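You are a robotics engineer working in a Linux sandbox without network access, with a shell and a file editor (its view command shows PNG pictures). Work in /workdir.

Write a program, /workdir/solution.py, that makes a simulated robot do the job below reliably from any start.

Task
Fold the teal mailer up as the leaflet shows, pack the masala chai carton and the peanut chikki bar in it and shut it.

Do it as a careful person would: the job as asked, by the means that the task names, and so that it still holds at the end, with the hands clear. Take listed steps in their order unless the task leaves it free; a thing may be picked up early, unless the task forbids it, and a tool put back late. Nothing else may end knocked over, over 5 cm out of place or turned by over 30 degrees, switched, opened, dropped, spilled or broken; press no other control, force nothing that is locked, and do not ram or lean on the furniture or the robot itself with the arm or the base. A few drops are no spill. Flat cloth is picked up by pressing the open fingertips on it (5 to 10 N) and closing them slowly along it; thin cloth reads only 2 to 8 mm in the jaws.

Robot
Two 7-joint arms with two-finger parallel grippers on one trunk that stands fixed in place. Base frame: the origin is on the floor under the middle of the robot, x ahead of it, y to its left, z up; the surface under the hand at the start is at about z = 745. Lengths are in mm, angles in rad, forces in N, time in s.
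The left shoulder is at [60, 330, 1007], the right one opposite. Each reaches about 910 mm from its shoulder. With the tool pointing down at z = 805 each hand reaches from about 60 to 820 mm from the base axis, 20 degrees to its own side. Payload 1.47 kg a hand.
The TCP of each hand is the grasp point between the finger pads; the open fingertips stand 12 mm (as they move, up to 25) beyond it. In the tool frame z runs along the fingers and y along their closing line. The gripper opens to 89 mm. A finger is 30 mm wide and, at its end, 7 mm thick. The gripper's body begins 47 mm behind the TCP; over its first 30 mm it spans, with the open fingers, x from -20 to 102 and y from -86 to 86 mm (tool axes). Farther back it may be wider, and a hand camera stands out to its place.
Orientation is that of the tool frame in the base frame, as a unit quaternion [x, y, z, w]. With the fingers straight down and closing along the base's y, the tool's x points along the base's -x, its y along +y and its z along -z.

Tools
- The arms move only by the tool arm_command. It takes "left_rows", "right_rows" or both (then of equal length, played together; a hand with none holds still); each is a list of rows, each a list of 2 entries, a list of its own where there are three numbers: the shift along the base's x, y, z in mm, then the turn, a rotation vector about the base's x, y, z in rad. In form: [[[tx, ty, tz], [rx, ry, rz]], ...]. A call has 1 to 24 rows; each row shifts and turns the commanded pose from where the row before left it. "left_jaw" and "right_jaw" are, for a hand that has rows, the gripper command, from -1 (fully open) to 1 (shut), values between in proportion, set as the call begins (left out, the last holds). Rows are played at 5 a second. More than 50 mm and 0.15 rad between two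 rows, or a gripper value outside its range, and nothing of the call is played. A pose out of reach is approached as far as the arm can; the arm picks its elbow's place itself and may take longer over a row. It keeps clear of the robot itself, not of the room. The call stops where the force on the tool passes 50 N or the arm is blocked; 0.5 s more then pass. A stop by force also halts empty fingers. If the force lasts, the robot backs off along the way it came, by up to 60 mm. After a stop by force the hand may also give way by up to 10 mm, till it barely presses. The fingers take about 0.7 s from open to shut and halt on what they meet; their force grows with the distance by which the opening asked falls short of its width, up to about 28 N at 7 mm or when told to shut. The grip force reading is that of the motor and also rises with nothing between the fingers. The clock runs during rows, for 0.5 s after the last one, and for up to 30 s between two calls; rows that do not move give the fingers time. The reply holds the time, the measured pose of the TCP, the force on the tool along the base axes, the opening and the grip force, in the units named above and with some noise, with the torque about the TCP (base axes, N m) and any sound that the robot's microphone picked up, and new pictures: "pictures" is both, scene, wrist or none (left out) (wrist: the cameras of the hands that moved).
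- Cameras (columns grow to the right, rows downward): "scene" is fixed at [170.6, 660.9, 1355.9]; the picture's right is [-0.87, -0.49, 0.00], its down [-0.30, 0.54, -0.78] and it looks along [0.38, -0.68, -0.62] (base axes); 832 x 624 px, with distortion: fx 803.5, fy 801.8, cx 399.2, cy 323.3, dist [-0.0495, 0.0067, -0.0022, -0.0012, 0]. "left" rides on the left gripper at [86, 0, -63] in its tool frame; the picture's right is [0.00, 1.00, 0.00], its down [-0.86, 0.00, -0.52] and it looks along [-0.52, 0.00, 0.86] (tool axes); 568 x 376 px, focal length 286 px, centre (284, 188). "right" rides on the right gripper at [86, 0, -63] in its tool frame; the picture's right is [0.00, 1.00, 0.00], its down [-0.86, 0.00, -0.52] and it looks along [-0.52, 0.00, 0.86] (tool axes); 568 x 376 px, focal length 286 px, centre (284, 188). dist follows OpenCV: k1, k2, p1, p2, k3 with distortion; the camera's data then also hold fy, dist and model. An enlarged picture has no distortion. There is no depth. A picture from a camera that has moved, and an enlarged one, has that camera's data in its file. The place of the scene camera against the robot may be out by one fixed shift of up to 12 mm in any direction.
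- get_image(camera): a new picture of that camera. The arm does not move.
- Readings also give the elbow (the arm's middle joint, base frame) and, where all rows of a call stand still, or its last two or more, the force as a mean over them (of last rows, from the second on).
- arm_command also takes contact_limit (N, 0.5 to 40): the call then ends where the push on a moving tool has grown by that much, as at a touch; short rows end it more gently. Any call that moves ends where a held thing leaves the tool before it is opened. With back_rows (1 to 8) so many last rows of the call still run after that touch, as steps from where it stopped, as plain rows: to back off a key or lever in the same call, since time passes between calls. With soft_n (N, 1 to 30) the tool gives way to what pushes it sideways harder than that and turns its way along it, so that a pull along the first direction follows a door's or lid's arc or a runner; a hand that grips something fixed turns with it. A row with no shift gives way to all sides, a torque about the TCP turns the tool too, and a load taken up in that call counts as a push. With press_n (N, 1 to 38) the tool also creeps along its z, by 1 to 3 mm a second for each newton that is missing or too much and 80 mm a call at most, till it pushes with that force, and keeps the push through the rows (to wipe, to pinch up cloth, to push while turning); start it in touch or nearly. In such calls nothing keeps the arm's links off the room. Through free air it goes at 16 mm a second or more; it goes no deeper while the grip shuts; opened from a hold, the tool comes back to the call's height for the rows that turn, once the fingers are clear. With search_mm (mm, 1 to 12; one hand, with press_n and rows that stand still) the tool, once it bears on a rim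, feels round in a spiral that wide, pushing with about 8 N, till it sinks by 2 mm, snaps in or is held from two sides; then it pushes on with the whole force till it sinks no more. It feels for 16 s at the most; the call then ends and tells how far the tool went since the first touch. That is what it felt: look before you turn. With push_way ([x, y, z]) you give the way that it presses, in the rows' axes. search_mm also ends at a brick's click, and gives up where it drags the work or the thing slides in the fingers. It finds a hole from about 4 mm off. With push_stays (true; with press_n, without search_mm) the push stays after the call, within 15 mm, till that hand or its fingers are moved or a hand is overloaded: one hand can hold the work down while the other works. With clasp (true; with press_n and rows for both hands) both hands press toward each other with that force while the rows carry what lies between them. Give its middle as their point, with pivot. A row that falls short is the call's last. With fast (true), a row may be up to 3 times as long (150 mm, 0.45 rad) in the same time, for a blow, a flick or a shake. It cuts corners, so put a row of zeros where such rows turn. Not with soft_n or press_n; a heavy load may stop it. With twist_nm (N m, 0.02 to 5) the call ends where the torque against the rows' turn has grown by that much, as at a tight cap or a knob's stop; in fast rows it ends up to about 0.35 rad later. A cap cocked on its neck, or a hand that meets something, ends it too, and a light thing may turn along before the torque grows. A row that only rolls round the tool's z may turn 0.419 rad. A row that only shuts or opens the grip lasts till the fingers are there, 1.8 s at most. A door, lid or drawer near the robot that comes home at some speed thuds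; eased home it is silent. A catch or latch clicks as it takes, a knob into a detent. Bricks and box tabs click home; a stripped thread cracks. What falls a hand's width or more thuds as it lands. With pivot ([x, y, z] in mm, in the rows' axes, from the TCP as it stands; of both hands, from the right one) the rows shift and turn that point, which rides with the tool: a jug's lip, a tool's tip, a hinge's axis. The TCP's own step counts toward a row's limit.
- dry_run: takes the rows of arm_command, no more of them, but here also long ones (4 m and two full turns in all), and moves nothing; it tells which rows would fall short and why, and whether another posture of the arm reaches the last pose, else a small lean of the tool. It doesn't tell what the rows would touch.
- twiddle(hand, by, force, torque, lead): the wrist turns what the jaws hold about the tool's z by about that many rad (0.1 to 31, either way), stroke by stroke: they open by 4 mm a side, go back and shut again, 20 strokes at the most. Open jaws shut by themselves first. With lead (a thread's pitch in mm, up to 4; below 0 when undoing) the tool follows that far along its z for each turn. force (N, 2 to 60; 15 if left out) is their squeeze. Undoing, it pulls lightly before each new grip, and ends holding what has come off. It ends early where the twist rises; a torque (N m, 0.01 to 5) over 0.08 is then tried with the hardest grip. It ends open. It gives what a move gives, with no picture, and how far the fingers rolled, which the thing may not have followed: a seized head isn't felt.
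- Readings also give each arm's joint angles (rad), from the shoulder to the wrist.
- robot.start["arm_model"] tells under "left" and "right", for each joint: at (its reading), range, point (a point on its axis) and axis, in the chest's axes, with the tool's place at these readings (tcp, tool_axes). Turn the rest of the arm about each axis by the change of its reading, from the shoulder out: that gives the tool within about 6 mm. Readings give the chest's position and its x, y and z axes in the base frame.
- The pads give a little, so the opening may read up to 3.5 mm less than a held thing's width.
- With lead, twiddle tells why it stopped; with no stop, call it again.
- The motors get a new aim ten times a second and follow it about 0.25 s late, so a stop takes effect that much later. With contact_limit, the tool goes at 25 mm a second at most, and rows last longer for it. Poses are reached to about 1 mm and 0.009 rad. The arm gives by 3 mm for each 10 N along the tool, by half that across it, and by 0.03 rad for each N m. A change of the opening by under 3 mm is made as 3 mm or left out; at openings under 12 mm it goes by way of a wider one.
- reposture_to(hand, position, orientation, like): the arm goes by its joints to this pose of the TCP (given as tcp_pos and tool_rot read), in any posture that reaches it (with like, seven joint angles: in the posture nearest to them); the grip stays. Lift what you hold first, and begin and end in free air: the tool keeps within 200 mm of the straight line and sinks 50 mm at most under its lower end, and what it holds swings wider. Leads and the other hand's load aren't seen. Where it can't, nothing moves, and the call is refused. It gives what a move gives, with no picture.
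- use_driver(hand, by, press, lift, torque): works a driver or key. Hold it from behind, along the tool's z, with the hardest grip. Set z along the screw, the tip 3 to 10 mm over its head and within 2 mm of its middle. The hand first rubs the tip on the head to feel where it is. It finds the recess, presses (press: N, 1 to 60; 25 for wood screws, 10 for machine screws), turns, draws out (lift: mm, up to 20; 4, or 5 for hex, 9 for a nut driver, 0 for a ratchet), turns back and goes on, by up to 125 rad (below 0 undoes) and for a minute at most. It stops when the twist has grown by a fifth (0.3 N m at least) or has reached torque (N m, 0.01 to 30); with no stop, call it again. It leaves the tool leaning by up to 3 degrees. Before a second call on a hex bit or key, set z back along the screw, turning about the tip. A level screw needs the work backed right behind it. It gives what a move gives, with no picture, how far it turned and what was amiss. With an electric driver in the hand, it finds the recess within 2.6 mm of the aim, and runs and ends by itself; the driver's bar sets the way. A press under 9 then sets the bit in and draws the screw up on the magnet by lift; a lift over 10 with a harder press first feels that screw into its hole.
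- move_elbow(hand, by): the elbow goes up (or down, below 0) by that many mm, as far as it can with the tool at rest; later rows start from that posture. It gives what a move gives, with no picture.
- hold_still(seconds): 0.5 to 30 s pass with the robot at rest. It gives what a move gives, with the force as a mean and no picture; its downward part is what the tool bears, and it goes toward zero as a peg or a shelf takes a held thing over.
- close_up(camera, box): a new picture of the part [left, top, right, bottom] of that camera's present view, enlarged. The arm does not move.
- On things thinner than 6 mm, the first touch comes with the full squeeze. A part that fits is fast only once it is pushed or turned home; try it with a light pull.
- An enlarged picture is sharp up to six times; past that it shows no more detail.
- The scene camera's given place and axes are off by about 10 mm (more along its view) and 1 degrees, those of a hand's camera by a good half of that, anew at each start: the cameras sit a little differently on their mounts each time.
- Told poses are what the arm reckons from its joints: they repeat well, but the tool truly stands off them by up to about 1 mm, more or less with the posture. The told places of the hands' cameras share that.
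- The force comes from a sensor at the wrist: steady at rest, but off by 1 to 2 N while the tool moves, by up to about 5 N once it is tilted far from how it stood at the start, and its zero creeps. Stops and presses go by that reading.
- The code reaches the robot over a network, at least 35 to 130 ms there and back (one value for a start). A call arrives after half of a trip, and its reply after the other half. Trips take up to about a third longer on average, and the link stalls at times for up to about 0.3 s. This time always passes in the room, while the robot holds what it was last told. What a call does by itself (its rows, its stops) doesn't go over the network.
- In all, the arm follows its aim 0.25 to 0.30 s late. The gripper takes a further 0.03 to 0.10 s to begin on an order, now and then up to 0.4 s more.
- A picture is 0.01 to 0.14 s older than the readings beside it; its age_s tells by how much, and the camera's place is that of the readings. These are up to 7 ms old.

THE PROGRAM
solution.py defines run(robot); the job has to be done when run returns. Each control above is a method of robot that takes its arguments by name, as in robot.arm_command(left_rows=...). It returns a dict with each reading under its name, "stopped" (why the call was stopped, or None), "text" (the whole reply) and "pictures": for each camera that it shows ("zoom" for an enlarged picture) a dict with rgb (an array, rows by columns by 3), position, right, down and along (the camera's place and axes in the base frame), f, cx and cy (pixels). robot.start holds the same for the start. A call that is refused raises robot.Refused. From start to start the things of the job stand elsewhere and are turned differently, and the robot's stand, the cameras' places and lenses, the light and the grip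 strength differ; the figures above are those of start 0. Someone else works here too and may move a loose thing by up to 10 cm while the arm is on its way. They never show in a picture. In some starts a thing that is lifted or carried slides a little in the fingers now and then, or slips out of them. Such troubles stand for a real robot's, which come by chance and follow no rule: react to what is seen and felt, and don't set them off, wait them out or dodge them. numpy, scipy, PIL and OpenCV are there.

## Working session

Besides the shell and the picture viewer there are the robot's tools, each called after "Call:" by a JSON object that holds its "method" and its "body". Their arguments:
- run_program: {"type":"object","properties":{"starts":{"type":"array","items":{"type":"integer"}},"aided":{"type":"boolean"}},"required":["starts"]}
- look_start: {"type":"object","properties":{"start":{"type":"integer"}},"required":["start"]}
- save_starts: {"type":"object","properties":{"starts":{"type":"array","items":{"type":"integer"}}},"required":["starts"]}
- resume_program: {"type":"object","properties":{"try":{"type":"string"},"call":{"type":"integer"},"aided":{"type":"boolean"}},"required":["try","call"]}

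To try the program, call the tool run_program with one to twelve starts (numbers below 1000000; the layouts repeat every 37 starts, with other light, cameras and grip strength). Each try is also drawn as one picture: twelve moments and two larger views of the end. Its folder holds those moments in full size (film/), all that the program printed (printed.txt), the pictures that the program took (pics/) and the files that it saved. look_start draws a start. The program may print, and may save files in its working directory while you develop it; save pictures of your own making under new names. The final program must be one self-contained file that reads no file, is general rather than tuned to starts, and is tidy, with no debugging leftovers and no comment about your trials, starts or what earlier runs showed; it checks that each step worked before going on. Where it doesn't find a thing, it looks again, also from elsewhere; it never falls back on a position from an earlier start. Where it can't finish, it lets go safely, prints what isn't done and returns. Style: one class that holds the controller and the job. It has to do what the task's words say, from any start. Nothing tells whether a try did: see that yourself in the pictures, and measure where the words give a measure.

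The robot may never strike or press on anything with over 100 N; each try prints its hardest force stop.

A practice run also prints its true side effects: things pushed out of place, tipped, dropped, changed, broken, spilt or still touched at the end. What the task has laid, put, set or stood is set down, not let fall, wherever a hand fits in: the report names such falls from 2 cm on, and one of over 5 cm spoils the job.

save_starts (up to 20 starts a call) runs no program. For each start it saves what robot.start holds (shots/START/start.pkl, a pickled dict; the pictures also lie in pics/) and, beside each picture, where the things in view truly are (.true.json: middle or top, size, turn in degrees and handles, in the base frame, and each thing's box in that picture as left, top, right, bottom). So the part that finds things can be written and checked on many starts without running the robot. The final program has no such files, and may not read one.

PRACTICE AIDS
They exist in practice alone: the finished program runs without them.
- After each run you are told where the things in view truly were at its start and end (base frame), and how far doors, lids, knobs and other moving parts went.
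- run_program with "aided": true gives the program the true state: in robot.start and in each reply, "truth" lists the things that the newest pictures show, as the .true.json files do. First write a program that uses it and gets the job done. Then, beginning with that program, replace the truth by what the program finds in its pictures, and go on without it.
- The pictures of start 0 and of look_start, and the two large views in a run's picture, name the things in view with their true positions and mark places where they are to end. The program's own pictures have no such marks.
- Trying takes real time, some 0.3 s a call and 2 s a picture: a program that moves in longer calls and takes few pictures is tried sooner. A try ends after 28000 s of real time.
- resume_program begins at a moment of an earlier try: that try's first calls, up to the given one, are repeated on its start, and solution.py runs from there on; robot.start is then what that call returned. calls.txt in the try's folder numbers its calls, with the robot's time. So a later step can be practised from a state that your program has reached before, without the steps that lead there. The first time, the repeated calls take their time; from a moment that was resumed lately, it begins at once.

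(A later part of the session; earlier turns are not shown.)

```bash
cd /workdir && cat src/5arrange.py src/6fold.py
```

```text
    # ------------------------------------------------------------------ surveying and placing the blank

    def visit(self, poses):
        self.move({g: [pose] for g, pose in poses.items()}, dwell=1)
        return [self.snap(g) for g in HAND]

    def over_blank(self):
        """Pictures from both hands, side by side over the flat blank."""
        middle = self.blank_middle()
        x, y = min(middle.real, 600) - 30, np.clip(middle.imag, -150, 150)
        return self.visit({g: vec(x, y - g * 160, 960, 0, 0, 0) for g in HAND})

    def survey(self):
        """Look at the table from all sides; the flat blank also serves to calibrate the cameras."""
        def station(x, y, azimuth):
            return {g: vec(x, -g * y, 1100, g * azimuth, 0, 0) for g in HAND}

        self.move({g: [np.r_[self.aim[g][:2], 1110, self.aim[g][3:]]] for g in HAND}, jaws={1: 0, -1: 0})
        stations = [station(400, 170, 165), station(540, 240, 90), station(620, 170, 0), station(560, 260, -90)]
        for g in sorted(HAND, key=lambda g: g * self.aim[g][1], reverse=True):
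            self.repose(g, stations[0][g])
        views = [view for poses in stations for view in self.visit(poses)]
        self.search(views, range(0, 360, 4))
        self.require(self.fit(views, calibrate=True), "the flat mailer cannot be made out")
        views += self.over_blank()
        self.require(self.fit(views, calibrate=True), "the flat mailer does not lie still")
        stations = [station(640, 340, 20), station(420, 400, -30), station(660, 150, 60)]
        for name in GOODS:
            while (spot := self.find_thing(views, name)) is None:
                self.require(stations, f"the {name} cannot be made out")
                views += self.visit(stations.pop(0))
            self.goods[name] = spot
        self.map_table(views)

    def blank_middle(self):
        return complex(*self.place[:2]) + cis(self.place[2]) * BLANK_MIDDLE

    def crowding(self, middles, turns, margins=(20, 20)):
        """By how much the blank, with its middle there and so turned, would be too near other things;
        the margins are those of its sides and of its far end."""
        middles, turns = np.broadcast_arrays(middles, turns)
        rim = np.concatenate([points[::3] for points, _ in RIMS.values()])
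        room = on_grid(self.room, middles.reshape(-1, 1) + cis(turns.reshape(-1, 1)) * (rim - BLANK_MIDDLE))
        return np.maximum(0, np.interp(rim.imag, (210, 250), margins) - room).max(1).reshape(middles.shape)

    def work_place(self):
        """The middle and turn at which the blank lies free, about square to the table's edge
        and near the robot's middle, with its front wall overhanging."""
        point, angle = self.edge
        skews = np.arange(-12, 13, 4)
        turns = self.place[2] + wrap(angle - 90 - self.place[2]) + skews
        fronts = point + 1j * cis(angle) * np.arange(-300, 301, 10)[:, None]
        goals = fronts + cis(turns) * (BLANK_MIDDLE + 76j)
        cost = (fronts.imag / 70) ** 2 + 0.3 * abs(skews) + self.crowding(goals, turns)
        i, k = np.unravel_index(cost.argmin(), cost.shape)
        return goals[i, k], turns[k]

    def roomy_place(self):
        """The free place a little farther from the table's edge where the arms work most easily."""
        shifts = cis(self.edge[1]) * (np.arange(0, 91, 10)[:, None] + 1j * np.arange(-40, 41, 10)).ravel()
        places = complex(*self.place[:2]) + shifts
        cost = abs((places - EASY_PLACE) / 50) ** 2 + np.maximum(0, abs((places - EASY_PLACE).real) - 50)
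        for part in (0.5, 1):
            crowding = self.crowding(self.blank_middle() + part * shifts, self.place[2], (16, 32))
            cost += crowding + crowding ** 2 / 10
        best = places[cost.argmin()]
        return vec(best.real, best.imag, self.place[2])

    def free_way(self, goal, goal_turn):
        """Middles and turns along the shortest way to the goal that keeps clear of other things."""
        count = 12 + int(abs(goal_turn - self.place[2]) / 5)
        line = np.linspace(self.blank_middle(), goal, count)
        turns = np.interp(range(count), [2, count - 3], [self.place[2], goal_turn])
        steps = np.arange(-126, 127, 7)
        offsets = (steps[:, None] + 1j * steps).ravel()
        swerve = abs(offsets[:, None] - offsets) ** 2 / 40
        costs = [abs(offsets) ** 2]
        for middle, angle in zip(line[-2:0:-1], turns[-2:0:-1]):
            overhang = np.maximum(0, 110 - self.inside_edge(middle + offsets))
            costs.append(self.crowding(middle + offsets, angle) ** 2 + overhang ** 2 + (swerve + costs[-1]).min(1))
        way = [costs[0].argmin()]
        for cost in reversed(costs):
            way.append((swerve[way[-1]] + cost).argmin())
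        return line + offsets[way], turns

    def slide_blank(self, middles, turns):
        """Press on the flat blank with both hands, far apart, and lead it along a way."""
        spots = [x + 1j * y for x in range(-200, 201, 10) for y in range(-100, 271, 10) if any(
            cv2.pointPolygonTest(np.float32(panel[3]), (x, y), True) >= 22 for panel in PANELS.values())]
        ways = middles + cis(turns) * (np.array(spots)[:, None] - BLANK_MIDDLE)
        ways += FINGER_CREEP * (ways - ways[:, :1])
        off_table = np.maximum(0, 30 - self.inside_edge(ways)).max(1)
        tracks = {}
        for g in HAND:
            stretch = np.maximum(0, abs(ways - self.shoulder(g)) - 700).max(1)
            wanted = middles.mean() * (1 - g * 150j / abs(middles.mean()))
            way = ways[np.argmin(abs(ways.mean(1) - wanted) + 5 * (off_table + stretch))]
            inward = self.shoulder(g) - way.mean()
            lean = -8j * g + np.clip((abs(inward) - 560) / 12, 0, 14) * inward / abs(inward)
            angles = [(a - turns.mean(), lean.real, lean.imag) for a in turns]
            tracks[g] = np.array([np.r_[raised(place, TABLE_Z + 10) - tip_length(0) * tool_axes(*tool)[:, 2], tool]
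                                  for place, tool in zip(way, angles)])
        rise = np.r_[UP, 0, 0, 0]
        self.move({g: [track[0] + height * rise for height in (90, 60, 0)] for g, track in tracks.items()})
        self.send({g: [STILL] * 6 for g in HAND}, press_n=8, push_way=[0, 0, -1])
        self.move({g: list(self.aim[g] + track[1:] - track[0]) for g, track in tracks.items()},
                  step=14, press_n=8, push_way=[0, 0, -1])
        self.move({g: [self.aim[g] + 20 * rise, self.aim[g] + 70 * rise] for g in HAND})
        origin = middles[-1] - cis(turns[-1]) * BLANK_MIDDLE
        self.place = vec(origin.real, origin.imag, turns[-1])

    def arrange_blank(self):
        """Slide and turn the blank to its work place, stroke by stroke."""
        for _ in range(10):
            goal, goal_turn = self.work_place()
            miss = (goal - self.blank_middle()) / cis(self.edge[1])
            if abs(miss.real) < 11 and abs(miss.imag) < 25 and abs(goal_turn - self.place[2]) < 5:
                return
            middles, turns = self.free_way(goal, goal_turn)
            stroke = abs(turns - turns[0]) < 50
            self.slide_blank(middles[stroke], turns[stroke])
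            if not self.find(self.over_blank()):
                self.survey()
        raise RuntimeError("the blank cannot be brought to the table's edge")

    # ------------------------------------------------------------------ looking and holding

    @staticmethod
    def lookout(azimuth):
        """A waypoint above and beside the mailer from which the hand's camera sees it."""
        return (145 + 30 * cosd(azimuth), 10 + 80 * sind(azimuth), 235), azimuth, \
            (33 * max(0, cosd(azimuth)) ** 2, 12 * min(0, sind(azimuth)))

    def park(self, g, azimuth):
        """Bring a free hand to its lookout, with the elbow up."""
        self.release(g)
        goal = self.pose(g, *self.lookout(azimuth), opening=0)
        if np.linalg.norm(goal - self.aim[g]) < 15 and not self.opening[g]:
            return
        part_turn = self.aim[g][3] + np.clip(goal[3] - self.aim[g][3], -30, 30)
        self.move({g: [np.r_[goal[:3], part_turn, goal[4:]]]}, jaws={g: 0})
        if abs(goal[3] - self.aim[g][3]) > 1 or abs(self.read(g, "joint angles")[2]) > 0.35:
            self.repose(g, goal)

    def track(self, views):
        """Bring the mailer's place and folds up to date; tells whether it was found about as expected."""
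        place, folds = self.place.copy(), dict(self.folds)
        self.fit(views)
        self.folds.update(folds)
        for name in self.in_work:
            self.scan_fold(views, name)
        if self.fit(views):
            return True
        self.place, self.folds = place, folds
        return False

    def find(self, views):
        """Track the mailer; if it is not where it was, search the views for it."""
        if self.track(views):
            return True
        place = self.place.copy()
        self.search(views, place[2] + np.arange(-60, 61, 4))
        self.settle(views, [place, self.place])
        if self.track(views):
            return True
        self.place = place
        return False

    def stays(self, g):
        """Whether the hand's camera sees the mailer where it was."""
        place = self.place.copy()
        return self.find([self.snap(g)]) and np.linalg.norm(self.place - place) < 8

    def look(self, g, azimuth=255):
        """Find the mailer from the lookout; failing that, from higher up and other sides."""
        self.park(g, azimuth)
        found = self.find([self.snap(g)])
        for other in (0, 90, 255):
            if not found:
                self.repose(g, self.pose(g, (150, 40 * sind(other), 330), other))
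                found = self.find([self.snap(g)])
        self.require(found, "the mailer cannot be made out")
        self.park(g, azimuth)

    def push_way(self, g):
        """Down and, on flat card, a little toward the shoulder, so that the arm does not give sideways."""
        inward = self.shoulder(g) - complex(*self.aim[g][:2])
        return raised(0.35 * (self.holds[g] != "rim") * inward / abs(inward), -1)

    def hold(self, g, where):
        """Press the mailer to the table with the shut fingers, leaning out of the other hand's way."""
        (x, y, z), _, azimuth, lean, spot, newtons = HOLDS[where]
        self.release(g)
        tips = [(x + 50, y, 115), (x + 12, y, z + 30), (x + 12, y, z + 30), (x, y, z + 4)]
        self.path(g, *[(tip, azimuth, (lean, 0), spot) for tip in tips])
        self.holds[g], self.tipped = where, where == "back wall"
        self.press(g, newtons, 8, self.push_way(g), push_stays=True)
        self.require(abs(self.tip(g, spot)[2] - z) < 4, "the holding finger missed its place")

    def steady(self, g, where, azimuth=255):
        """Have the other hand hold the mailer there, unless it does already, and look with this one."""
        place, play, holding_azimuth, _, spot, _ = HOLDS[where]
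        for _ in range(3):
            if self.holds.get(-g) != where:
                if self.holds.get(g) != where:
                    self.park(g, azimuth)
                self.look(-g, holding_azimuth)
                self.hold(-g, where)
            self.look(g, azimuth)
            if np.linalg.norm(self.tip(-g, spot) - place) < play:
                return
            self.release(-g)
        raise RuntimeError("the mailer does not stay under the holding finger")

    def pinch(self, g):
        """Take the front wall between the fingers."""
        self.release(g)
        self.path(g, ((110, -61, 125), 180, (30, 0)), *[((75, -61, 80), 180, (30, 0))] * 3,
                  ((45, -59, 24), 180, (30, 0)), opening=40, dwell=1)
        self.holds[g] = "pinch"
        self.path(g, ((45, -56.5, 24), 180, (30, 0)), opening=0, dwell=3)
        self.require(1 < self.read(g, "opening") < 6, "the front wall is not in the fingers")

    def release(self, g):
        back = -tool_axes(*self.aim[g][3:])[:, 2]
        if g in self.loads:
            self.put_back(g)
        elif self.holds.get(g) == "pinch":
            del self.holds[g]
            self.jaw(g, 30)
            self.shift(g, 75 * back)
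        elif g in self.holds:
            off = -12 * self.push_way(g)
            del self.holds[g]
            self.aim[g], self.aim_unsure[g] = self.measured(g), False
            self.shift(g, off, off + 40 * (back + UP))
            self.aim_unsure[g] = True

    # ------------------------------------------------------------------ folding the box

    def fold_front(self, g):
        """Lift the front wall from under the table's edge and crease it well past upright."""
        def against(a, lean):
            return on_wall(-1, a, 53, 40), 90, (0, -lean), TOE

        if self.folds["front"] < 20:
            self.arrange_blank()
        self.steady(g, "blank", 90)
        under = vec(0, 0.5, -0.866)
        tips = [(40, -140, 80), (40, -128, 25), (40, -128, -26), (40, -108, -26)]
        tips += [on_wall(-1, a, 63, 40) + under * depth
                 for a, depth in [(0, 23), (8, 22), (16, 20), (28, 18), (42, 16), (60, 13)]]
        if self.folds["front"] >= 20:
            tips = [(40, -140, 80), (40, -135, 12)] + tips[-3:]
        else:
            self.require(self.inside_edge(complex(*self.to_base((40, -119.5, 0))[:2])) < -24, "the blank has moved")
        self.path(g, *[(tip, 90, (0, -30), TOE) for tip in tips[:2]])
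        self.path(g, *[(tip, 90, (0, -30), TOE) for tip in tips[2:]], step=25)
        self.folds["front"] = 84
        self.path(g, against(75, 28), against(90, 25), against(110, 20), against(122, 15))
        self.path(g, against(136, 12), against(150, 10), step=2, dwell=20)
        self.path(g, against(125, 8), against(100, 8), against(70, 8), ((55, -110, 100), 90))
        self.folds["front ear", 1] = self.folds["front ear", -1] = -10
        self.look(g, 70)
        self.require(self.folds["front"] > 72, "the front wall does not stand")

    def crease_back(self, g):
        """Crease the back wall till it slants off the table far enough for a finger to get under the lid."""
        self.steady(g, self.holds.get(-g, "side wall"), 90)
        for _ in range(3):
            if self.folds["back"] < 20:
                self.raise_floor(g)
                self.look(g)
        self.require(self.folds["back"] >= 20, "the back wall did not rise")

    def raise_floor(self, g):
        """Hold the back wall down, raise the floor by the front wall and lay it down again where there is room."""
        def lifted(a):
            pitch = 0.72 * a
            tip = 45, 56.5 - 113 * cosd(a) + 22.6 * sind(pitch), HALF_CARD + 113 * sind(a) + 22.6 * cosd(pitch)
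            return tip, 180, (30, 0), (0, 0), -pitch

        first = max(0, self.folds["back"])
        self.pinch(g)
        self.release(-g)
        self.path(g, lifted(first))
        self.hold(-g, "back wall")
        self.path(g, *map(lifted, np.linspace(first, 60, 7)), dwell=20)
        self.require(self.read(g, "opening") > 1, "the front wall slipped out of the fingers")
        self.path(g, *map(lifted, (50, 40, 30)))
        self.folds["back"] = 26
        self.release(-g)
        self.path(-g, ((210, 40, 115), 90, (33, 0), PAD))
        self.place = self.roomy_place()
        self.path(g, *map(lifted, (30, 20, 10, 0)), step=5, contact_limit=7)
        self.hold(-g, "side wall")

    def fold_back(self, g):
        """Push the lid up from behind its wing, then crease the back wall well past upright."""
        def behind(a, up, x, lower=0, lean=32):
            return on_wall(1, a, up, x) - lower * UP, 270, (lean, 0), TOE

        self.steady(g, "side wall")
        self.path(g, ((185, 60, 130), 270, (25, 0)), *[(tip, 270, (25, 0), TOE) for tip in
                                                       [(175, 215, 80), (108, 228, 50), (100, 225, 15)]])
        self.path(g, behind(20, 158, 84, 40, 25), behind(27, 157, 86, 36, 25), behind(35, 156, 88, 32, 27),
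                  behind(45, 156, 90, 27, 30), behind(60, 156, 93, 22, 30), step=25)
        self.folds["back"] = 89
        self.path(g, behind(75, 157, 93, 22, 30), behind(90, 132, 98), behind(105, 128, 98), behind(120, 120, 90),
                  step=25)
        self.path(g, behind(130, 100, 76), behind(138, 75, 68), behind(142, 58, 62), behind(156, 54, 60),
                  step=8, dwell=36)
        self.path(g, behind(140, 60, 64), behind(134, 80, 70), behind(128, 100, 80), behind(118, 122, 95),
                  behind(100, 128, 100), behind(85, 130, 103), behind(68, 130, 108),
                  ((200, 110, 130), 270, (32, 0)), ((200, 0, 140), 270, (20, 0)), step=25)
        self.folds["back ear", 1] = self.folds["back ear", -1] = -14
        self.look(g)
        self.require(self.folds["back"] > 86, "the back wall does not stand")

    def fold_ear(self, g, end):
        """Sweep an ear of the front (end -1) or back wall inward, almost flat on its wall."""
        def against(a, z, lean):
            along, normal = vec(cosd(a), -end * sind(a), 0), vec(-sind(a), -end * cosd(a), 0)
            touch = vec(90, end * (56.5 + 0.15 * z), z) + 39 * along - HALF_CARD * normal
            return touch - np.clip(normal * (4, 3, 0), -1, 1) * (5, 14.7, 0), 270, lean

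        name = "back ear" if end > 0 else "front ear", g
        self.steady(g, "floor")
        if end > 0:
            approach = [((190, 20, 85), (35, -8)), ((185, 115, 55), (52, -8)), ((170, 120, 40), (52, -10)),
                        ((131, 120, 30), (54, -14)), ((131, 100, 30), (54, -18))]
            sweep = [((130, 60, 29), 270, (54, -18)), ((127, 36, 26), 270, (53, -18)), ((121, 24, 22), 270, (50, -16)),
                     ((114, 13, 20), 270, (46, -14)), ((97, 3, 15), 270, (36, -12)), ((91, 2, 14), 270, (21, -10)),
                     against(115, 12, (15, -8)), against(140, 10, (12, -8)), against(160, 9, (10, -9))]
            self.folds["back"] = min(self.folds["back"], 82)
        else:
            approach = [(tip, (15, 0)) for tip in [(170, -104, 70), (160, -106, 24), (126, -106, 20)]]
            sweep = [against(a, z, (lean, 0)) for a, z, lean in
                     [(-20, 18, 15), (15, 16, 15), (45, 16, 15), (70, 16, 12), (90, 16, 10),
                      (115, 14, 10), (140, 11, 10), (163, 10, 10)]]
        self.path(g, *[(tip, 270, lean) for tip, lean in approach])
        self.folds[name] = 91
        self.path(g, *sweep, step=12, turn_step=4, dwell=15)
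        self.path(g, against(140, 12, (10, -3)), against(115, 16, (12, -3)), against(90, 22, (15, -3)),
                  ((125, 0, 50), 270, (20, -3)), ((150, -5, 85), 270, (20, 0)), step=25)
        self.look(g)
        self.require(self.folds[name] > 78, "the ear still stands out")

    def fold_side(self, g):
        """Raise an outer side wall, roll its inner wall down over the ears and click the tabs in."""
        if self.clicks > 1 and self.folds["outer", g] > 80:
            return
        if self.holds.get(-g) != "pinch":
            self.park(g, 255)
            self.look(-g)
            self.pinch(-g)
        self.look(g)
        if self.folds["back"] < 87:
            self.straighten_back(g)
        self.raise_side(g)
        self.lock_side(g)

    def straighten_back(self, g):
        """Push the back wall upright, so that its ear sinks below the side wall's top."""
        def behind(a):
            return on_wall(1, a, 130, 88), 270, (38, 0), TOE

        self.path(g, *[(tip, 270, (38, 0)) for tip in [(200, 20, 140), (195, 135, 130), (100, 135, 130)]],
                  behind(65), behind(80), step=35)
        self.path(g, behind(97), step=10, dwell=5)
        self.path(g, behind(72), ((200, 115, 130), 270, (38, 0)), ((200, 0, 140), 270, (20, 0)))
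        self.folds.update(back=87, front=90)
        self.look(g)

    def raise_side(self, g):
        """Rock the box to lift the side off the table, get under it and push it up and over."""
        pivot, tilt = (95, 11) if self.folds["outer", -g] > 45 else (200, 9)

        def rocked(part):
            a, arm = part * tilt, pivot - 45
            tip = pivot - arm * cosd(a) + 24 * sind(a), -56.5, arm * sind(a) + 24 * cosd(a)
            return self.pose(-g, tip, 180, (30 + a, 0))

        def beside(x, z, lean, spot=(0, 0)):
            return (x, -3, z), 270, (lean, 0), spot

        def outside(a, up, lean, spot):
            return beside(93.4 + up * cosd(a) + HALF_CARD * sind(a), HALF_CARD + up * sind(a), lean, spot)

        def low(*places):
            return [self.pose(g, *beside(x, z, 45)) for x, z in places]

        finger = (0, 27)
        if self.folds["outer", g] > 35:
            self.path(g, beside(170, 140, 30), opening=46)
            self.path(g, *[beside(*place, (0, -23)) for place in
                           [(165, 85, 30), (150, 60, 30), (135, 45, 30), (115, 48, 28), (99, 52, 20)]], step=10)
        else:
            self.path(g, beside(235, 140, 30))
            self.move({g: low((245, 80), (250, 65), (238, 28)), -g: [rocked(0), rocked(1)]}, dwell=1)
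            self.move({g: low((212, 28), (210, 30), (206, 35), (199, 42)),
                       -g: [rocked(part) for part in (1, 0.67, 0.33, 0)]}, step=8)
            self.path(g, outside(32, 108, 45, PAD), outside(45, 108, 42, PAD), outside(60, 110, 35, PAD),
                      outside(75, 112, 28, PAD), step=20)
            self.path(g, outside(77, 112, 25, finger), opening=46, step=12)
            self.path(g, *[beside(*place, finger) for place in
                           [(95, 113, 20), (80, 112, 18), (62, 100, 15), (52, 84, 10), (48, 66, 6)]], step=10)
        self.path(g, beside(47, 52, 3, finger), beside(46, 38, 0, finger), step=7)

    def lock_side(self, g):
        """Squeeze the inner wall to the outer one, then press on their top with the palm."""
        self.clicks = 0
        for opening, z in [(38, 28), (32, 16), (32, 8), (20, 8), (0, 8)]:
            width = max(opening, 10)
            blocked = self.move({g: [self.pose(g, (95.3 - width / 2, -3, z), 270, opening=width)]},
                                jaws={g: opening}, step=5, dwell=2 if opening else 8, contact_limit=14)
            self.require(not blocked, "the inner wall does not go down")
        self.folds.update({("outer", g): 90, ("top", g): 93, ("inner", g): 86})
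        self.jaw(g, 16)
        self.path(g, ((89, -3, 12), 270), ((89, 8, 20), 270, (0, -15)), ((89, 22, 25), 270, (0, -30)), step=12, dwell=1)
        self.press(g, 7, 6)
        self.press(g, 7, 4, jaws={g: 0})
        self.press(g, 12, 3, jaws={g: 16})
        for newtons in (20, 28, 36, 36):
            if self.clicks < 2:
                self.press(g, newtons, 5)
        self.shift(g, turn(0, 0, self.place[2]) @ (0, -3, 10))
        self.path(g, ((89, 0, 80), 270, (0, -20)), ((100, -15, 110), 270, (0, -5)), opening=26)
        self.look(g)
        self.require(self.clicks and self.folds["outer", g] > 80, "the tabs did not click in")

    # ------------------------------------------------------------------ shutting it

    def fold_flap(self, g):
        """Take the tuck flap by its corner and turn it about its crease, the lid staying upright."""
        def corner(pitch, lid=0, out=0):
            tip = 45 + out * sind(FLAP_LEAN), *on_flap(lid, pitch - lid, 24 + out * cosd(FLAP_LEAN), 0)
            return tip, 0, (FLAP_LEAN, 0), (0, 0), pitch

        self.steady(g, "rim", 0)
        first = max(0, self.folds["flap"])
        self.path(g, corner(first, out=75), corner(first, out=65), corner(first), opening=70, dwell=1)
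        self.path(g, corner(first), opening=0, dwell=4)
        self.require(1 < self.read(g, "opening") < 6, "the tuck flap is not in the fingers")
        self.folds["flap"] = 65
        self.path(g, *[corner(a, -a / 11) for a in np.linspace(first, 110, 12)], turn_step=7, dwell=15)
        self.path(g, corner(100, -7), corner(90, -4), corner(80, -2), corner(72), turn_step=7)
        self.jaw(g, 36)
        self.path(g, corner(72, out=50), corner(60, out=70), corner(30, out=110), turn_step=7)
        self.look(g, 0)
        self.require(self.folds["flap"] > 50, "the tuck flap is not folded")

    def fold_wing(self, g):
        """Sweep a lid wing forward, almost flat on the lid."""
        def against(a, lean, lid=5, out=43):
            y, z = on_lid(lid, 52, off=0)
            y += HALF_CARD * cosd(a) - out * sind(a) + 4.2 * np.clip(3 * cosd(a), -1, 1)
            return (82.3 + out * cosd(a) + HALF_CARD * sind(a), y, z), 0, lean, HEEL

        self.steady(g, "rim", 0)
        self.path(g, ((190, 80, 160), 0, (45, 0)), ((160, 85, 125), 0, (45, 0), HEEL),
                  ((125, 85, 117), 0, (45, 0), HEEL))
        self.folds["wing", g] = 94
        self.path(g, *[against(a, (45, 0), 10) for a in (0, 25, 50, 70, 90)], against(115, (45, -8)),
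                  against(140, (42, -16), 2), against(160, (40, -22), 0), against(175, (40, -24), -3),
                  step=12, dwell=20)
        self.path(g, against(150, (42, -20)), against(120, (45, -10)), against(90, (45, 0)),
                  against(60, (45, 0), out=50), ((170, -20, 140), 0, (35, 0)), step=20)
        self.look(g)
        self.require(self.folds["wing", g] > 80, "the wing is not folded")

    def lower_lid(self, g):
        """Crease the lid by pushing it down till the tuck flap is just above the front wall."""
        def behind(a, off=HALF_CARD):
            return (28, *on_lid(a, 95, off=off) + (4.2, 0)), 0

        self.steady(g, "rim", 0)
        self.path(g, ((110, 85, 215), 0, (5, 0)), ((28, 88, 200), 0), behind(0, 28))
        self.folds["lid"] = 32
        self.path(g, *map(behind, (0, 20, 40, 52, 62)), step=20, dwell=20)
        self.path(g, behind(45), behind(30), ((60, 10, 205), 0))
        self.look(g, 0)
        self.require(self.folds["lid"] > 22, "the lid did not come down")

    def tuck_lid(self, g):
        """With one fingertip on the tuck flap and one on the lid, lead the flap down behind the
        front wall; then press the lid home and see that it stays so with both hands clear."""
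        def against(lid, flap, off=HALF_CARD, lean=35):
            to_middle = gap / 2 + 4.2 * np.clip((140 - lid - flap) / 30, 0, 1)
            return (28, *on_flap(lid, flap, 34, off) + to_middle * vec(cosd(lean), sind(lean))), 0, (0, -lean)

        self.steady(g, "rim", 0)
        gap, lid, flap = 37, self.folds["lid"] + self.folds["back"] - 90, self.folds["flap"]
        if lid < 62:
            self.path(g, ((40, -20, 220), 0, (0, -15)), against(lid, flap, 25), against(lid, flap, 5), opening=gap)
            self.path(g, against(lid + 4, 85), against(min(lid + 10, 50), 105), against(52, 110), against(58, 110),
                      against(64, 109), against(68, 106), against(68, 106, 7, 25), against(68, 106, 8, 14),
                      step=5, turn_step=2, dwell=15, contact_limit=14)
            self.path(g, ((28, -45, 110), 0, (0, -14)), ((60, -55, 170), 0, (0, -10)))
            self.folds.update(lid=77, flap=99)
            self.look(g, 0)
            self.require(self.folds["lid"] > 62, "the tuck flap is not in the box")
        self.path(g, ((28, -40, 140), 0, (0, -10)))
        self.folds.update(lid=91, flap=88)
        self.path(g, ((28, -42, 85), 0, (0, -10)), ((28, -44, 70), 0, (0, -10)), step=8, contact_limit=14)
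        self.press(g, 9, 20)
        height = self.tip(g)[2]
        self.shift(g, 60 * UP)
        self.park(g, 0)
        self.look(-g, 0)
        self.require(height < 67 and self.folds["lid"] > 85, "the lid is not home")
```

```bash
cd /workdir && cat src/7pack.py src/8job.py src/9dev.py; cat build.py
```

```text
    # ------------------------------------------------------------------ packing

    def over_thing(self, g, spot, height, opening):
        """The pose to take a thing by its long sides, with the camera on the freer end."""
        place = complex(*spot[:2])
        heading = np.angle(place - self.shoulder(g), deg=True)

        def freedom(azimuth):
            camera = place + 95 * cis(azimuth)
            tall = self.rim()[self.rim()[:, 2] > TABLE_Z + 70] @ [1, 1j, 0]
            room = np.clip(on_grid(self.room, camera).item(), -10, 40)
            return room + 2 * min(abs(tall - camera).min(), 70) - 4 * max(0, abs(azimuth - heading) - 160)

        azimuth = max(heading + wrap(spot[2] + vec(90, 270) - heading), key=freedom)
        stretch = self.overreach(g, np.r_[raised(place, TABLE_Z + height + tip_length(opening)), 0, 0, 0])
        lean = -np.clip((stretch + 20) / 4.3, 0, 20 + height / 25) * cis(heading)
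        tool = azimuth, lean.real, lean.imag
        return np.r_[raised(place, TABLE_Z + height) - tip_length(opening) * tool_axes(*tool)[:, 2], tool]

    def in_box(self, spot):
        return (abs(self.to_mailer(vec(*spot[:2], 0))[:2]) < (90, 56)).all()

    def sight(self, g, name):
        """Where a thing lies on the table or in the box, as the hand's camera sees it now, or None."""
        view = self.snap(g)
        spot = self.find_thing([view], name)
        if spot is not None and self.in_box(spot):
            spot = self.find_thing([view], name, 2 * HALF_CARD)
        return spot

    def seek(self, g, name):
        """Look for a thing from high over its last place and over the box."""
        for x, y, _ in (self.goods[name], self.to_base((60 * g, -40, 0))):
            for azimuth in (90 * g, 0):
                self.repose(g, vec(min(x, 620), y, 1090, azimuth, 0, 0))
                if (spot := self.sight(g, name)) is not None:
                    return spot
        raise RuntimeError(f"the {name} cannot be made out")

    def packed(self, name, spot):
        """Whether a thing at that spot lies in its half of the box, clear of where the tuck flap and the wings go."""
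        x, y, _ = self.to_mailer(raised(footprint(name, spot), 0)).T
        return abs(x).max() < 77 and min(x * np.sign(GOODS[name][1])) > -8 and -47 < y.min() and y.max() < 59

    def hover(self, g, name):
        """Hover over a thing till it is seen where the hand expects it."""
        width = GOODS[name][0][0]
        self.path(g, ((120, -10, 260), 255), opening=width + 24)
        self.repose(g, self.over_thing(g, self.goods[name], 260, width))
        for _ in range(4):
            self.move({g: [self.over_thing(g, self.goods[name], height, width) for height in (250, 110)]})
            spot = self.sight(g, name)
            if spot is not None and np.linalg.norm((spot - self.goods[name])[:2]) < 15:
                self.goods[name] = spot
                return
            self.shift(g, 150 * UP)
            self.goods[name] = self.seek(g, name) if spot is None else spot
        raise RuntimeError(f"the {name} does not lie still")

    def pick(self, g, name):
        """Take the thing under the hand lightly by its long sides and lift it to just over the walls' height."""
        width, spot = GOODS[name][0][0], self.goods[name]
        floor, above, opening = (3, 75, width + 12) if self.in_box(spot) else (0, 40, width + 24)
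        self.move({g: [self.over_thing(g, spot, height, width) for height in (100, 90, above)]}, jaws={g: opening})
        droop = 40 * sind(np.linalg.norm(self.aim[g][4:]))
        touched = self.move({g: [self.over_thing(g, spot, floor + 4 + 0.6 * droop, width)]}, step=3, contact_limit=7)
        self.require(not touched or self.tip(g)[2] < floor + 13, f"the fingers did not get round the {name}")
        self.jaw(g, width - 4, 4)
        self.require(abs(self.read(g, "opening") - width - 0.5) < 3, f"the {name} is not in the fingers")
        self.loads[g] = name
        self.carry(g, [self.aim[g] + np.r_[height * UP, 0, 0, 0] for height in (12, 78 + droop)])

    def carry(self, g, poses, **options):
        """Move a loaded hand and check that its load is still there."""
        name = self.loads[g]
        stopped = self.move({g: poses}, carrying=True, **options)
        if self.read(g, "opening") < GOODS[name][0][0] - 2.5 or "held thing" in (stopped or ""):
            del self.loads[g]
            self.goods[name][:2] = self.on_hand(g)[:2]
            raise RuntimeError(f"the {name} slipped out of the fingers")
        return stopped

    def carry_up(self, g):
        """Raise a load over the height of the lid."""
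        self.carry(g, [self.within_reach(g, np.r_[self.aim[g][:2], TABLE_Z + 270, self.aim[g][3:]])])

    def unload(self, g):
        self.jaw(g, GOODS[self.loads.pop(g)][0][0] + 8)

    def put_back(self, g):
        """Set a load down where it was taken."""
        spot, width = self.goods[self.loads[g]], self.read(g, "opening")
        self.carry_up(g)
        self.carry(g, [self.over_thing(g, spot, height, width) for height in (250, 80)])
        self.carry(g, [self.over_thing(g, spot, 3, width)], step=3, contact_limit=4)
        self.unload(g)
        self.shift(g, 100 * UP)

    def bring_over_box(self, g, name):
        """Carry a thing low round the lid, while the other hand's camera watches the box."""
        x, y, height = self.tip(g)
        poses = []
        if not self.in_box(self.goods[name]):
            if y > 0:
                poses.append(np.r_[self.pose(g, (max(x, 245), min(y, 110), height), 270)[:3], self.aim[g][3:]])
                poses.append(np.r_[self.pose(g, (245, -10, height), 270)[:3], self.aim[g][3], 0, 0])
            poses.append(self.pose(g, (np.clip(x, 200, 240), min(y, 0), height), 270))
        x = abs(GOODS[name][1])
        poses.append(self.pose(g, (x, -2, height), 270))
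        for _ in range(12):
            if not self.stays(-g):
                self.carry_up(g)
                self.carry(g, [self.pose(g, (150, -25, 250), 270)])
                self.look(-g)
                poses = [self.pose(g, tip, 270) for tip in [(x, -25, 250), (x, -25, 110), (x, -2, height)]]
            if not poses:
                return
            self.carry(g, [poses.pop(0)])
        raise RuntimeError("the box does not stand still")

    def pack(self, name):
        """Set a thing down on the floor of the box."""
        x = GOODS[name][1]
        g, x = (1, x) if x > 0 else (-1, -x)
        self.park(-g, 255)
        self.look(g)
        self.hover(g, name)
        if not self.packed(name, self.goods[name]):
            self.pick(g, name)
            self.bring_over_box(g, name)
            for z, step in [(28, 4), (2, 1.2)]:
                if self.carry(g, [self.pose(g, (x, -2, z), 270)], step=step, contact_limit=4):
                    break
            self.require(self.tip(g)[2] < 45, f"the {name} does not go into the box")
            self.unload(g)
            self.path(g, ((x, -2, 100), 270), ((x, 12, 130), 270))
            self.goods[name][:2] = self.on_hand(g)[:2]
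            spot = self.sight(g, name)
            self.require(spot is not None, f"the {name} is not seen in the box")
            self.goods[name] = spot
        self.move({g: [np.r_[self.pose(g, (120, -40, 150), 270)[:3], self.aim[g][3:]]]})
        self.require(self.packed(name, self.goods[name]), f"the {name} lies askew")

    def check_contents(self, g):
        """Look into the box before it is shut, and pack anew what does not lie there."""
        self.park(-g, 255)
        self.look(g)
        self.path(g, ((10, -10, 160), 270), ((10, 12, 130), 270))
        seen = {name: self.sight(g, name) for name in GOODS}
        self.path(g, ((120, -40, 150), 270))
        for name, spot in seen.items():
            if spot is None or not self.packed(name, spot):
                self.pack(name)

    # ------------------------------------------------------------------ the job

    def steps(self):
        """What each step is called, the folds it changes, its method and that method's arguments."""
        yield "finding the things", [], self.survey
        yield "sliding the blank to the table's edge", [], self.arrange_blank
        g = self.nearer_hand()
        yield "folding up the front wall", ["front"], self.fold_front, g
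        yield "creasing the back wall", ["back"], self.crease_back, g
        g = self.nearer_hand()
        yield "folding up the back wall", ["back"], self.fold_back, g
        for side in (g, -g):
            yield f"folding in the {HAND[side]} back ear", [("back ear", side)], self.fold_ear, side, 1
            yield f"folding in the {HAND[side]} front ear", [("front ear", side)], self.fold_ear, side, -1
        for side in (-g, g):
            yield f"rolling the {HAND[side]} side wall", [("outer", side)], self.fold_side, side
        for name in GOODS:
            yield f"packing the {name}", [], self.pack, name
        g = min(HAND, key=lambda side: abs(complex(*self.place[:2]) - self.shoulder(side)))
        yield "checking the contents", [], self.check_contents, g
        yield "folding the tuck flap", ["flap"], self.fold_flap, -g
        for side in (-g, g):
            yield f"folding the {HAND[side]} lid wing", [("wing", side)], self.fold_wing, side
        yield "lowering the lid", ["lid"], self.lower_lid, g
        yield "tucking the lid in", ["lid", "flap"], self.tuck_lid, g

    def nearer_hand(self):
        """The hand that has the blank best within its reach, neither too near nor too far."""
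        lid = complex(*self.to_base((0, 200, 0))[:2])
        return min(HAND, key=lambda g: abs(abs(lid - self.shoulder(g)) - 620))

    def let_go(self):
        """Set down what is carried, free both hands and draw them back along their fingers."""
        for g in sorted(HAND, key=lambda g: g in self.holds):
            try:
                if g in self.holds or g in self.loads:
                    self.release(g)
                else:
                    self.aim[g] = self.measured(g)
                    if self.read(g, "opening") > 1:
                        self.jaw(g, self.read(g, "opening") + 12)
                    back = -tool_axes(*self.aim[g][3:])[:, 2]
                    self.shift(g, 10 * back, np.clip(250 - self.tip(g)[2], 20, 110) * back)
            except (RuntimeError, self.robot.Refused) as trouble:
                print(f"Drawing back the {HAND[g]} hand: {trouble}.")

    def attempt(self, what, folds, method, *arguments):
        """Do one step; after trouble let go, look at what is there and try again."""
        self.in_work, self.clicks = folds, 0
        for again in range(4):
            try:
                if again and folds:
                    self.look(arguments[0], 0)
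                method(*arguments)
                return True
            except (RuntimeError, self.robot.Refused) as trouble:
                print(f"Trouble in {what}: {trouble}.")
                self.let_go()
        return False

    def run(self):
        steps = self.steps()
        for step in steps:
            if not self.attempt(*step):
                print("Not done:", ", ".join([step[0]] + [later[0] for later in steps]) + ".")
                return
        print("The mailer is folded, packed and shut.")


def run(robot):
    MailerJob(robot).run()


import pickle, base64, zlib, sys, traceback
np.set_printoptions(precision=1, suppress=True, linewidth=200)
TN = {'front': 'front wall', 'back': 'back wall', 'lid': 'lid', 'flap': 'tuck flap'}
SH = {'front': 'F', 'back': 'B', 'lid': 'lid', 'flap': 'flap'}
for g_ in HAND:
    for k_, v_, s_ in [('front ear', 'front ear', 'fe'), ('back ear', 'back ear', 'be'), ('outer', 'outer wall', 'O'), ('top', 'wall top', 'T'), ('inner', 'inner wall', 'I'), ('wing', 'lid wing', 'w')]:
        TN[k_, g_] = HAND[g_] + ' ' + v_; SH[k_, g_] = HAND[g_][0] + s_
KEEP = 'tipped place folds mount opening aim aim_unsure holds goods clicks edge room in_work T hands'.split()
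class Proxy:
    def __init__(s, r, n): s.r = r; s.n = n; s.T = {}; s.now = []; s.Refused = r.Refused; s.start = dict(r.start); s.start.setdefault('arm_model', RESUME and RESUME['arm_model'])
    def __getattr__(s, k):
        def f(**a):
            s.n += 1; r = getattr(s.r, k)(**a); s.now = [t['name'] for t in r.get('truth', [])]
            s.T.update({t['name']: t for t in r.get('truth', [])})
            x = [l[:200] for l in r['text'].split('\n') if not l.startswith(('clock', 'left_', 'right_', 'chest', 'stops so far')) and 'joints allow' not in l and 'as was asked' not in l]
            if x and k != 'get_image': log('   !', s.n, x)
            return r
        return f
def log(*a):
    with open('log.txt', 'a') as f: print(*a, file=f)
class Dev(MailerJob):
    hands = ()
    def state(s): return {k: getattr(s, k) for k in KEEP if hasattr(s, k)}
    def nearer_hand(s):
        s.nh = getattr(s, 'nh', 0) + 1
        if len(s.hands) < s.nh: s.hands += s.hands[:1] if RESUME and RESUME['k'] > 4 else (super().nearer_hand(),)
        return s.hands[s.nh - 1]
    def note(s, r):
        super().note(r); f = sys._getframe(); names = []
        while f: names.append((f.f_code.co_name, f.f_lineno)); f = f.f_back
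        who = next(n for n in names if n[0] not in ('note', 'send', 'move', 'path', 'shift', 'jaw', 'press'))
        M = turn(0, 0, s.place[2])
        with open('moves.txt', 'a') as f: print(s.robot.n, r['clock'], *who, *[f"{HAND[g][0]}{s.tip(g)} F{s.read(g, 'wrist_force') @ M} w{s.read(g, 'opening')}" for g in HAND], file=f)
        if who[0] in PROBE:
            T = {}
            for cam in ('scene', 'left', 'right'): s.robot.get_image(camera=cam); T.update({k: s.robot.T[k] for k in s.robot.now})
            log('  probe', s.robot.n - 3, who, T.get('teal mailer', {}).get('tilt'), *[f"{SH[k]}={T['teal mailer ' + TN[k]]['now']:.1f}" for k in TN if 'teal mailer ' + TN[k] in T and abs(T['teal mailer ' + TN[k]]['now']) > 2])
        with open('q.txt', 'a') as f: print(s.robot.n, *who, *[f"{s.read(g, 'joint angles')} {s.read(g, 'elbow').round()}" for g in HAND], file=f)
    def view(s, g, picture):
        st = s.state(); st.pop('room', 0)
        pickle.dump(dict(g=g, picture=picture, reading={k: v for k, v in s.reading.items() if k != 'pictures'}, state=st, T=s.robot.T, now=s.robot.now), open(f'v{s.robot.n:03d}.pkl', 'wb'))
        return super().view(g, picture)
    def track(s, views):
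        ok = super().track(views); T = s.robot.T; m = T.get('teal mailer')
        tr = lambda k: T['teal mailer ' + TN[k]]['now'] if 'teal mailer ' + TN[k] in s.robot.now else np.nan
        log(' look', s.robot.n, HAND[views[0]['g']][0], 'ok' if ok else 'FAIL', f'{s.agreement:.2f}', s.doubt, s.place, 'err', m and np.r_[s.to_mailer(vec(*m['centre']))[:2], wrap(m['yaw'] - s.place[2]), m['tilt']],
            *[f'{SH[k]}={s.folds[k]:.0f}/{tr(k):.0f}' for k in TN if k in s.in_work or k in ('front', 'back') or abs(s.folds[k] - tr(k)) > 5])
        return ok
    def sight(s, g, name):
        r = super().sight(g, name); t = s.robot.T.get(name)
        log(' sight', s.robot.n, r, s.fits, t and (t['centre'], t['yaw'] % 180, t['tilt'])); return r
    def slide_blank(s, m, t):
        super().slide_blank(m, t); log(' slid to', s.place, 'crowding', s.crowding(m, t).max().round(), 'goal', np.round(s.work_place()))
    def let_go(s):
        e = sys.exc_info()[1]
        if e:
            log('TROUBLE', s.robot.n, e); s.troubles = getattr(s, 'troubles', 0) + 1; s.robot.get_image(camera='scene')
            if s.troubles > MAXTROUBLE: raise StopIteration
        super().let_go()
    def attempt(s, what, *a):
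        s.k = getattr(s, 'k', -1) + 1
        if RESUME and s.k < RESUME['k']: return True
        s.T = s.robot.T
        pickle.dump(dict(s.state(), k=s.k, n=s.robot.n, arm_model=s.arm_model), open(f's{s.k:02d}.pkl', 'wb'))
        log('STEP', s.k, what, 'call', s.robot.n, 't', s.reading['clock'])
        if s.k > LAST: raise StopIteration
        return super().attempt(what, *a)
def run(robot):
    j = Dev(Proxy(robot, RESUME['n'] if RESUME else 0))
    if RESUME:
        j.__dict__.update({k: RESUME[k] for k in KEEP if k in RESUME}); j.robot.T = j.T
    try: j.run()
    except StopIteration: print('stopped at step', j.k)
    except Exception: print(traceback.format_exc()[-900:])
"""build.py final | build.py [last=N] [trouble=N] [from=runs/X/sNN.pkl]"""
import sys,glob,base64,zlib,pickle
a=dict(x.split('=') for x in sys.argv[1:] if '=' in x)
s=''.join(open(f).read() for f in sorted(glob.glob('src/[1-8]*.py')))
if 'final' in sys.argv: s=''.join(l for l in s.splitlines(True) if '#DEV' not in l)
else:
    s+=open('src/9dev.py').read()+f"LAST={a.get('last',99)}\nMAXTROUBLE={a.get('trouble',0)}\nRESUME=None\nPROBE={a.get('probe','').split(',')}\n"
    if 'from' in a:
        b=open(a['from'],'rb').read()
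        if 'at' in a: b=pickle.dumps({**pickle.loads(b),**pickle.load(open(a['from'][:-7]+'v%03d.pkl'%int(a['at']),'rb'))['state'],'n':int(a['at'])})
        s+=f"RESUME=pickle.loads(zlib.decompress(base64.b64decode({base64.b64encode(zlib.compress(b))!r})))\n"; print('resume at call',pickle.loads(b)['n'])
if 'extra' in a: s+=open(a['extra']).read()
compile(s,'solution.py','exec'); open('solution.py','w').write(s)
```

```bash
cd /workdir && ls runs | tail -30; ls runs/082_start1015 runs/082_start1015/film; cat runs/082_start1015/printed.txt; ls runs/082_start1015/pics | wc -l; cat inside.py lg.sh mv.sh ed.py rp.py sv.py
```

```text
077_start72
077_start73
077_start92
078_start40
079_start55
080_start1000
080_start1001
080_start1002
080_start1003
080_start1004
080_start1005
080_start1006
080_start1007
080_start1008
080_start1009
080_start1010
080_start1011
081_start102
082_start1012
082_start1013
082_start1014
082_start1015
082_start1016
082_start1017
082_start1018
082_start1019
082_start1020
082_start1021
082_start1022
082_start1023
runs/082_start1015:
calls.txt
film
film.png
pics
printed.txt
solution.py

runs/082_start1015/film:
00_0s.png
01_26s.png
02_52s.png
03_78s.png
04_99s.png
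05_127s.png
06_151s.png
07_193s.png
08_254s.png
09_316s.png
10_393s.png
11_465s.png
Trouble in rolling the right side wall: the tabs did not click in.
Trouble in rolling the right side wall: the inner wall does not go down.
Trouble in rolling the right side wall: the inner wall does not go down.
Trouble in rolling the right side wall: the tabs did not click in.
Not done: rolling the right side wall, rolling the left side wall, packing the masala chai carton, packing the peanut chikki bar, checking the contents, folding the tuck flap, folding the right lid wing, folding the left lid wing, lowering the lid, tucking the lid in.
96
import glob,sys,cv2,numpy as np
ims=[]
for d in sorted(glob.glob(f'runs/{sys.argv[1]}_*')):
    P=sorted(glob.glob(d+'/pics/*.png'))
    pair=[cv2.resize(cv2.imread(P[i]),(240,159)) for i in (-14,-1)]
    im=np.hstack(pair); cv2.putText(im,d.split('start')[1],(4,16),0,.55,(0,255,255),2); ims.append(im)
while len(ims)%3: ims.append(ims[0]*0)
cv2.imwrite('v/a.png',np.vstack([np.hstack(ims[i:i+3]) for i in range(0,len(ims),3)]))
#!/bin/bash
# lg.sh run [n lines]: troubles, failed looks, messages and the last lines
for d in runs/$1*; do echo == $d; sed -E 's/ (ok|FAIL) ([0-9.]+) \[[^]]*\]/ \1 \2/; s/; the commanded pose is now the measured one//; s/ [lr][fb]e=9[0-9]\/(89|90)//g; s/ +/ /g; s/^STEP ([0-9]+) .* call/S\1/' $d/log.txt | awk -v n=${2:-2} '{a[NR]=$0} END{for(i=1;i<=NR;i++){ if(a[i]~/^S[0-9]/){split(a[i],w," ");s=w[1]}; if(i>NR-n || (a[i]~/TROUBLE|FAIL|!/ && a[i]!~/click, click/ && !(a[i]~/held thing/ && (s=="S9"||s=="S10")))) print s, a[i]}}' | cut -c1-200; done
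#!/bin/bash
# mv.sh dir from to
awk -v a=$2 -v b=$3 '$1>=a && $1<=b' runs/$1/moves.txt | sed -E 's/\[ +/[/g; s/ +/ /g; s/([0-9])\.[0-9]? ?\]/\1]/g; s/([0-9])\.[0-9]? /\1 /g'
def ed(f,*pairs):
    import glob
    f=glob.glob(f'/workdir/src/{f}*.py')[0]; s=open(f).read()
    for a,b in zip(pairs[::2],pairs[1::2]):
        if isinstance(a,tuple):
            i=s.index(a[0]); k=s.index(a[1],i+1) if a[1] else len(s); s=s[:i]+b+s[k:]
        else:
            assert s.count(a)==1,(s.count(a),a); s=s.replace(a,b)
    open(f,'w').write(s)
"""replay helpers"""
import glob,pickle,types,sys,time
import numpy as np, cv2
np.set_printoptions(precision=1,suppress=True,linewidth=200)
exec(''.join(open(f).read() for f in sorted(glob.glob('/workdir/src/[1-8]*.py'))))
AM=pickle.load(open('/workdir/shots/0/start.pkl','rb'))['arm_model']
def load(f,j=None,state=True):
    d=pickle.load(open(f,'rb')); r=dict(d['reading']); r.setdefault('arm_model',AM)
    if j is None: j=MailerJob(types.SimpleNamespace(start=r))
    j.reading=r
    if state: j.__dict__.update({k:v for k,v in d['state'].items() if k not in('T',)})
    j.T=d['T']; j.now=d['now']
    return j,j.view(d['g'],d['picture'])
def draw(j,v,k=1.5):
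    im=cv2.resize(np.uint8(v['rgb']*(0.5+0.5*v['clear'][...,None])),None,fx=k,fy=k)
    for c in j.folded(CORNERS):
        p=(j.project(v,c[len(c)//2:])+.5)*k-.5
        cv2.polylines(im,[np.int32(p*8)],True,(255,0,255),1,cv2.LINE_AA,3)
    return im
def save(ims,n=2):
    ims=list(ims)
    while len(ims)%n: ims.append(ims[0]*0)
    cv2.imwrite('/workdir/v/a.png',np.vstack([np.hstack(ims[i:i+n]) for i in range(0,len(ims),n)])[...,::-1])
def survey(d):
    j=None;V=[]
    for f in sorted(glob.glob(d+'/v*.pkl'))[:10]:
        j,v=load(f,j,False); V.append(v)
    j.search(V[:8],range(0,360,4)); j.fit(V[:8],True); j.fit(V,True)
    for n in GOODS: j.goods[n]=j.find_thing(V,n)
    j.map_table(V); return j,V
def roommap(j,V):
    im=np.zeros(TABLE_GRID.shape+(3,),np.float32)
    for v in V[:8]:
        m=j.from_above(v,v['clear'],TABLE_GRID)>.99; im[m]=j.from_above(v,v['rgb'],TABLE_GRID)[m]
    im[j.room<0]=im[j.room<0]*.6+[0,0,100]; im[abs(j.inside_edge(TABLE_GRID))<1.3]=(255,0,0); return im[::-1,::-1]
from rp import *
d=sys.argv[1]; ims=[]
for n in sys.argv[2:]:
    j,v=load(f'runs/{d}/v{int(n.strip("o")):03d}.pkl')
    if 'o' in n: print(j.track([v]),j.agreement); ims.append(draw(j,v,1))
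    else: ims.append(cv2.resize(pickle.load(open(f'runs/{d}/v{int(n):03d}.pkl','rb'))['picture']['rgb'],None,fx=1,fy=1,interpolation=cv2.INTER_CUBIC))
save(ims,min(2,len(ims)))
```

```bash
cd /workdir && python3 inside.py 082; cat runs/082_start1015/calls.txt | cut -c1-150 | sed -n 120,330p
```

```text
120 228.4 s get_image
121 231.9 s arm_command
122 237.3 s arm_command
123 239.5 s arm_command
124 241.5 s arm_command
125 243.0 s arm_command
126 244.9 s reposture_to
127 245.0 s get_image
128 246.6 s arm_command
129 248.5 s arm_command
130 253.7 s reposture_to
131 253.7 s get_image
132 258.9 s arm_command
133 260.3 s arm_command
134 260.4 s get_image
135 262.6 s arm_command
136 264.4 s arm_command
137 267.4 s arm_command
138 269.4 s arm_command
139 270.6 s arm_command
140 273.6 s arm_command
141 275.0 s arm_command
142 276.4 s arm_command
143 277.4 s arm_command
144 278.4 s arm_command
145 279.8 s arm_command
146 281.9 s arm_command
147 284.6 s arm_command
148 285.8 s arm_command
149 287.6 s arm_command
150 289.4 s arm_command
151 291.0 s arm_command
152 292.4 s arm_command
153 294.0 s arm_command
154 295.6 s arm_command
155 297.2 s arm_command
156 298.8 s arm_command
157 299.6 s arm_command
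158 301.0 s arm_command
159 302.4 s arm_command
160 304.6 s reposture_to
161 304.6 s get_image
162 305.9 s arm_command
163 307.3 s arm_command
164 309.1 s arm_command
165 310.9 s arm_command
166 316.1 s reposture_to
167 316.1 s get_image
168 318.7 s arm_command
169 323.9 s reposture_to
170 326.5 s arm_command
171 328.2 s reposture_to
172 328.3 s get_image
173 329.3 s arm_command
174 333.7 s arm_command
175 335.1 s arm_command
176 336.0 s arm_command
177 336.1 s get_image
178 339.1 s arm_command
179 343.3 s arm_command
180 344.9 s arm_command
181 346.2 s arm_command
182 347.4 s arm_command
183 349.0 s arm_command
184 350.2 s arm_command
185 352.0 s arm_command
186 354.6 s arm_command
187 359.9 s reposture_to
188 360.0 s get_image
189 361.0 s arm_command
190 363.0 s arm_command
191 368.1 s reposture_to
192 369.9 s arm_command
193 372.4 s reposture_to
194 372.4 s get_image
195 373.5 s arm_command
196 377.7 s arm_command
197 379.1 s arm_command
198 380.0 s arm_command
199 380.1 s get_image
200 383.4 s arm_command
201 387.6 s arm_command
202 389.8 s arm_command
203 390.9 s arm_command
204 393.0 s arm_command
205 394.6 s arm_command
206 395.8 s arm_command
207 397.6 s arm_command
208 400.3 s arm_command
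209 405.7 s reposture_to
210 405.8 s get_image
211 407.8 s arm_command
212 413.0 s reposture_to
213 414.8 s arm_command
214 416.4 s reposture_to
215 416.5 s get_image
216 421.7 s arm_command
217 423.1 s arm_command
218 423.2 s get_image
219 426.5 s arm_command
220 430.8 s arm_command
221 432.4 s arm_command
222 433.8 s arm_command
223 435.4 s arm_command
224 436.8 s arm_command
225 438.2 s arm_command
226 440.8 s arm_command
227 442.0 s arm_command
228 443.8 s arm_command
229 445.6 s arm_command
230 447.2 s arm_command
231 448.9 s arm_command
232 450.5 s arm_command
233 452.1 s arm_command
234 453.7 s arm_command
235 455.3 s arm_command
236 456.1 s arm_command
237 457.5 s arm_command
238 458.9 s arm_command
239 461.2 s reposture_to
240 461.2 s get_image
241 462.5 s arm_command
242 463.7 s arm_command
243 464.7 s arm_command
```

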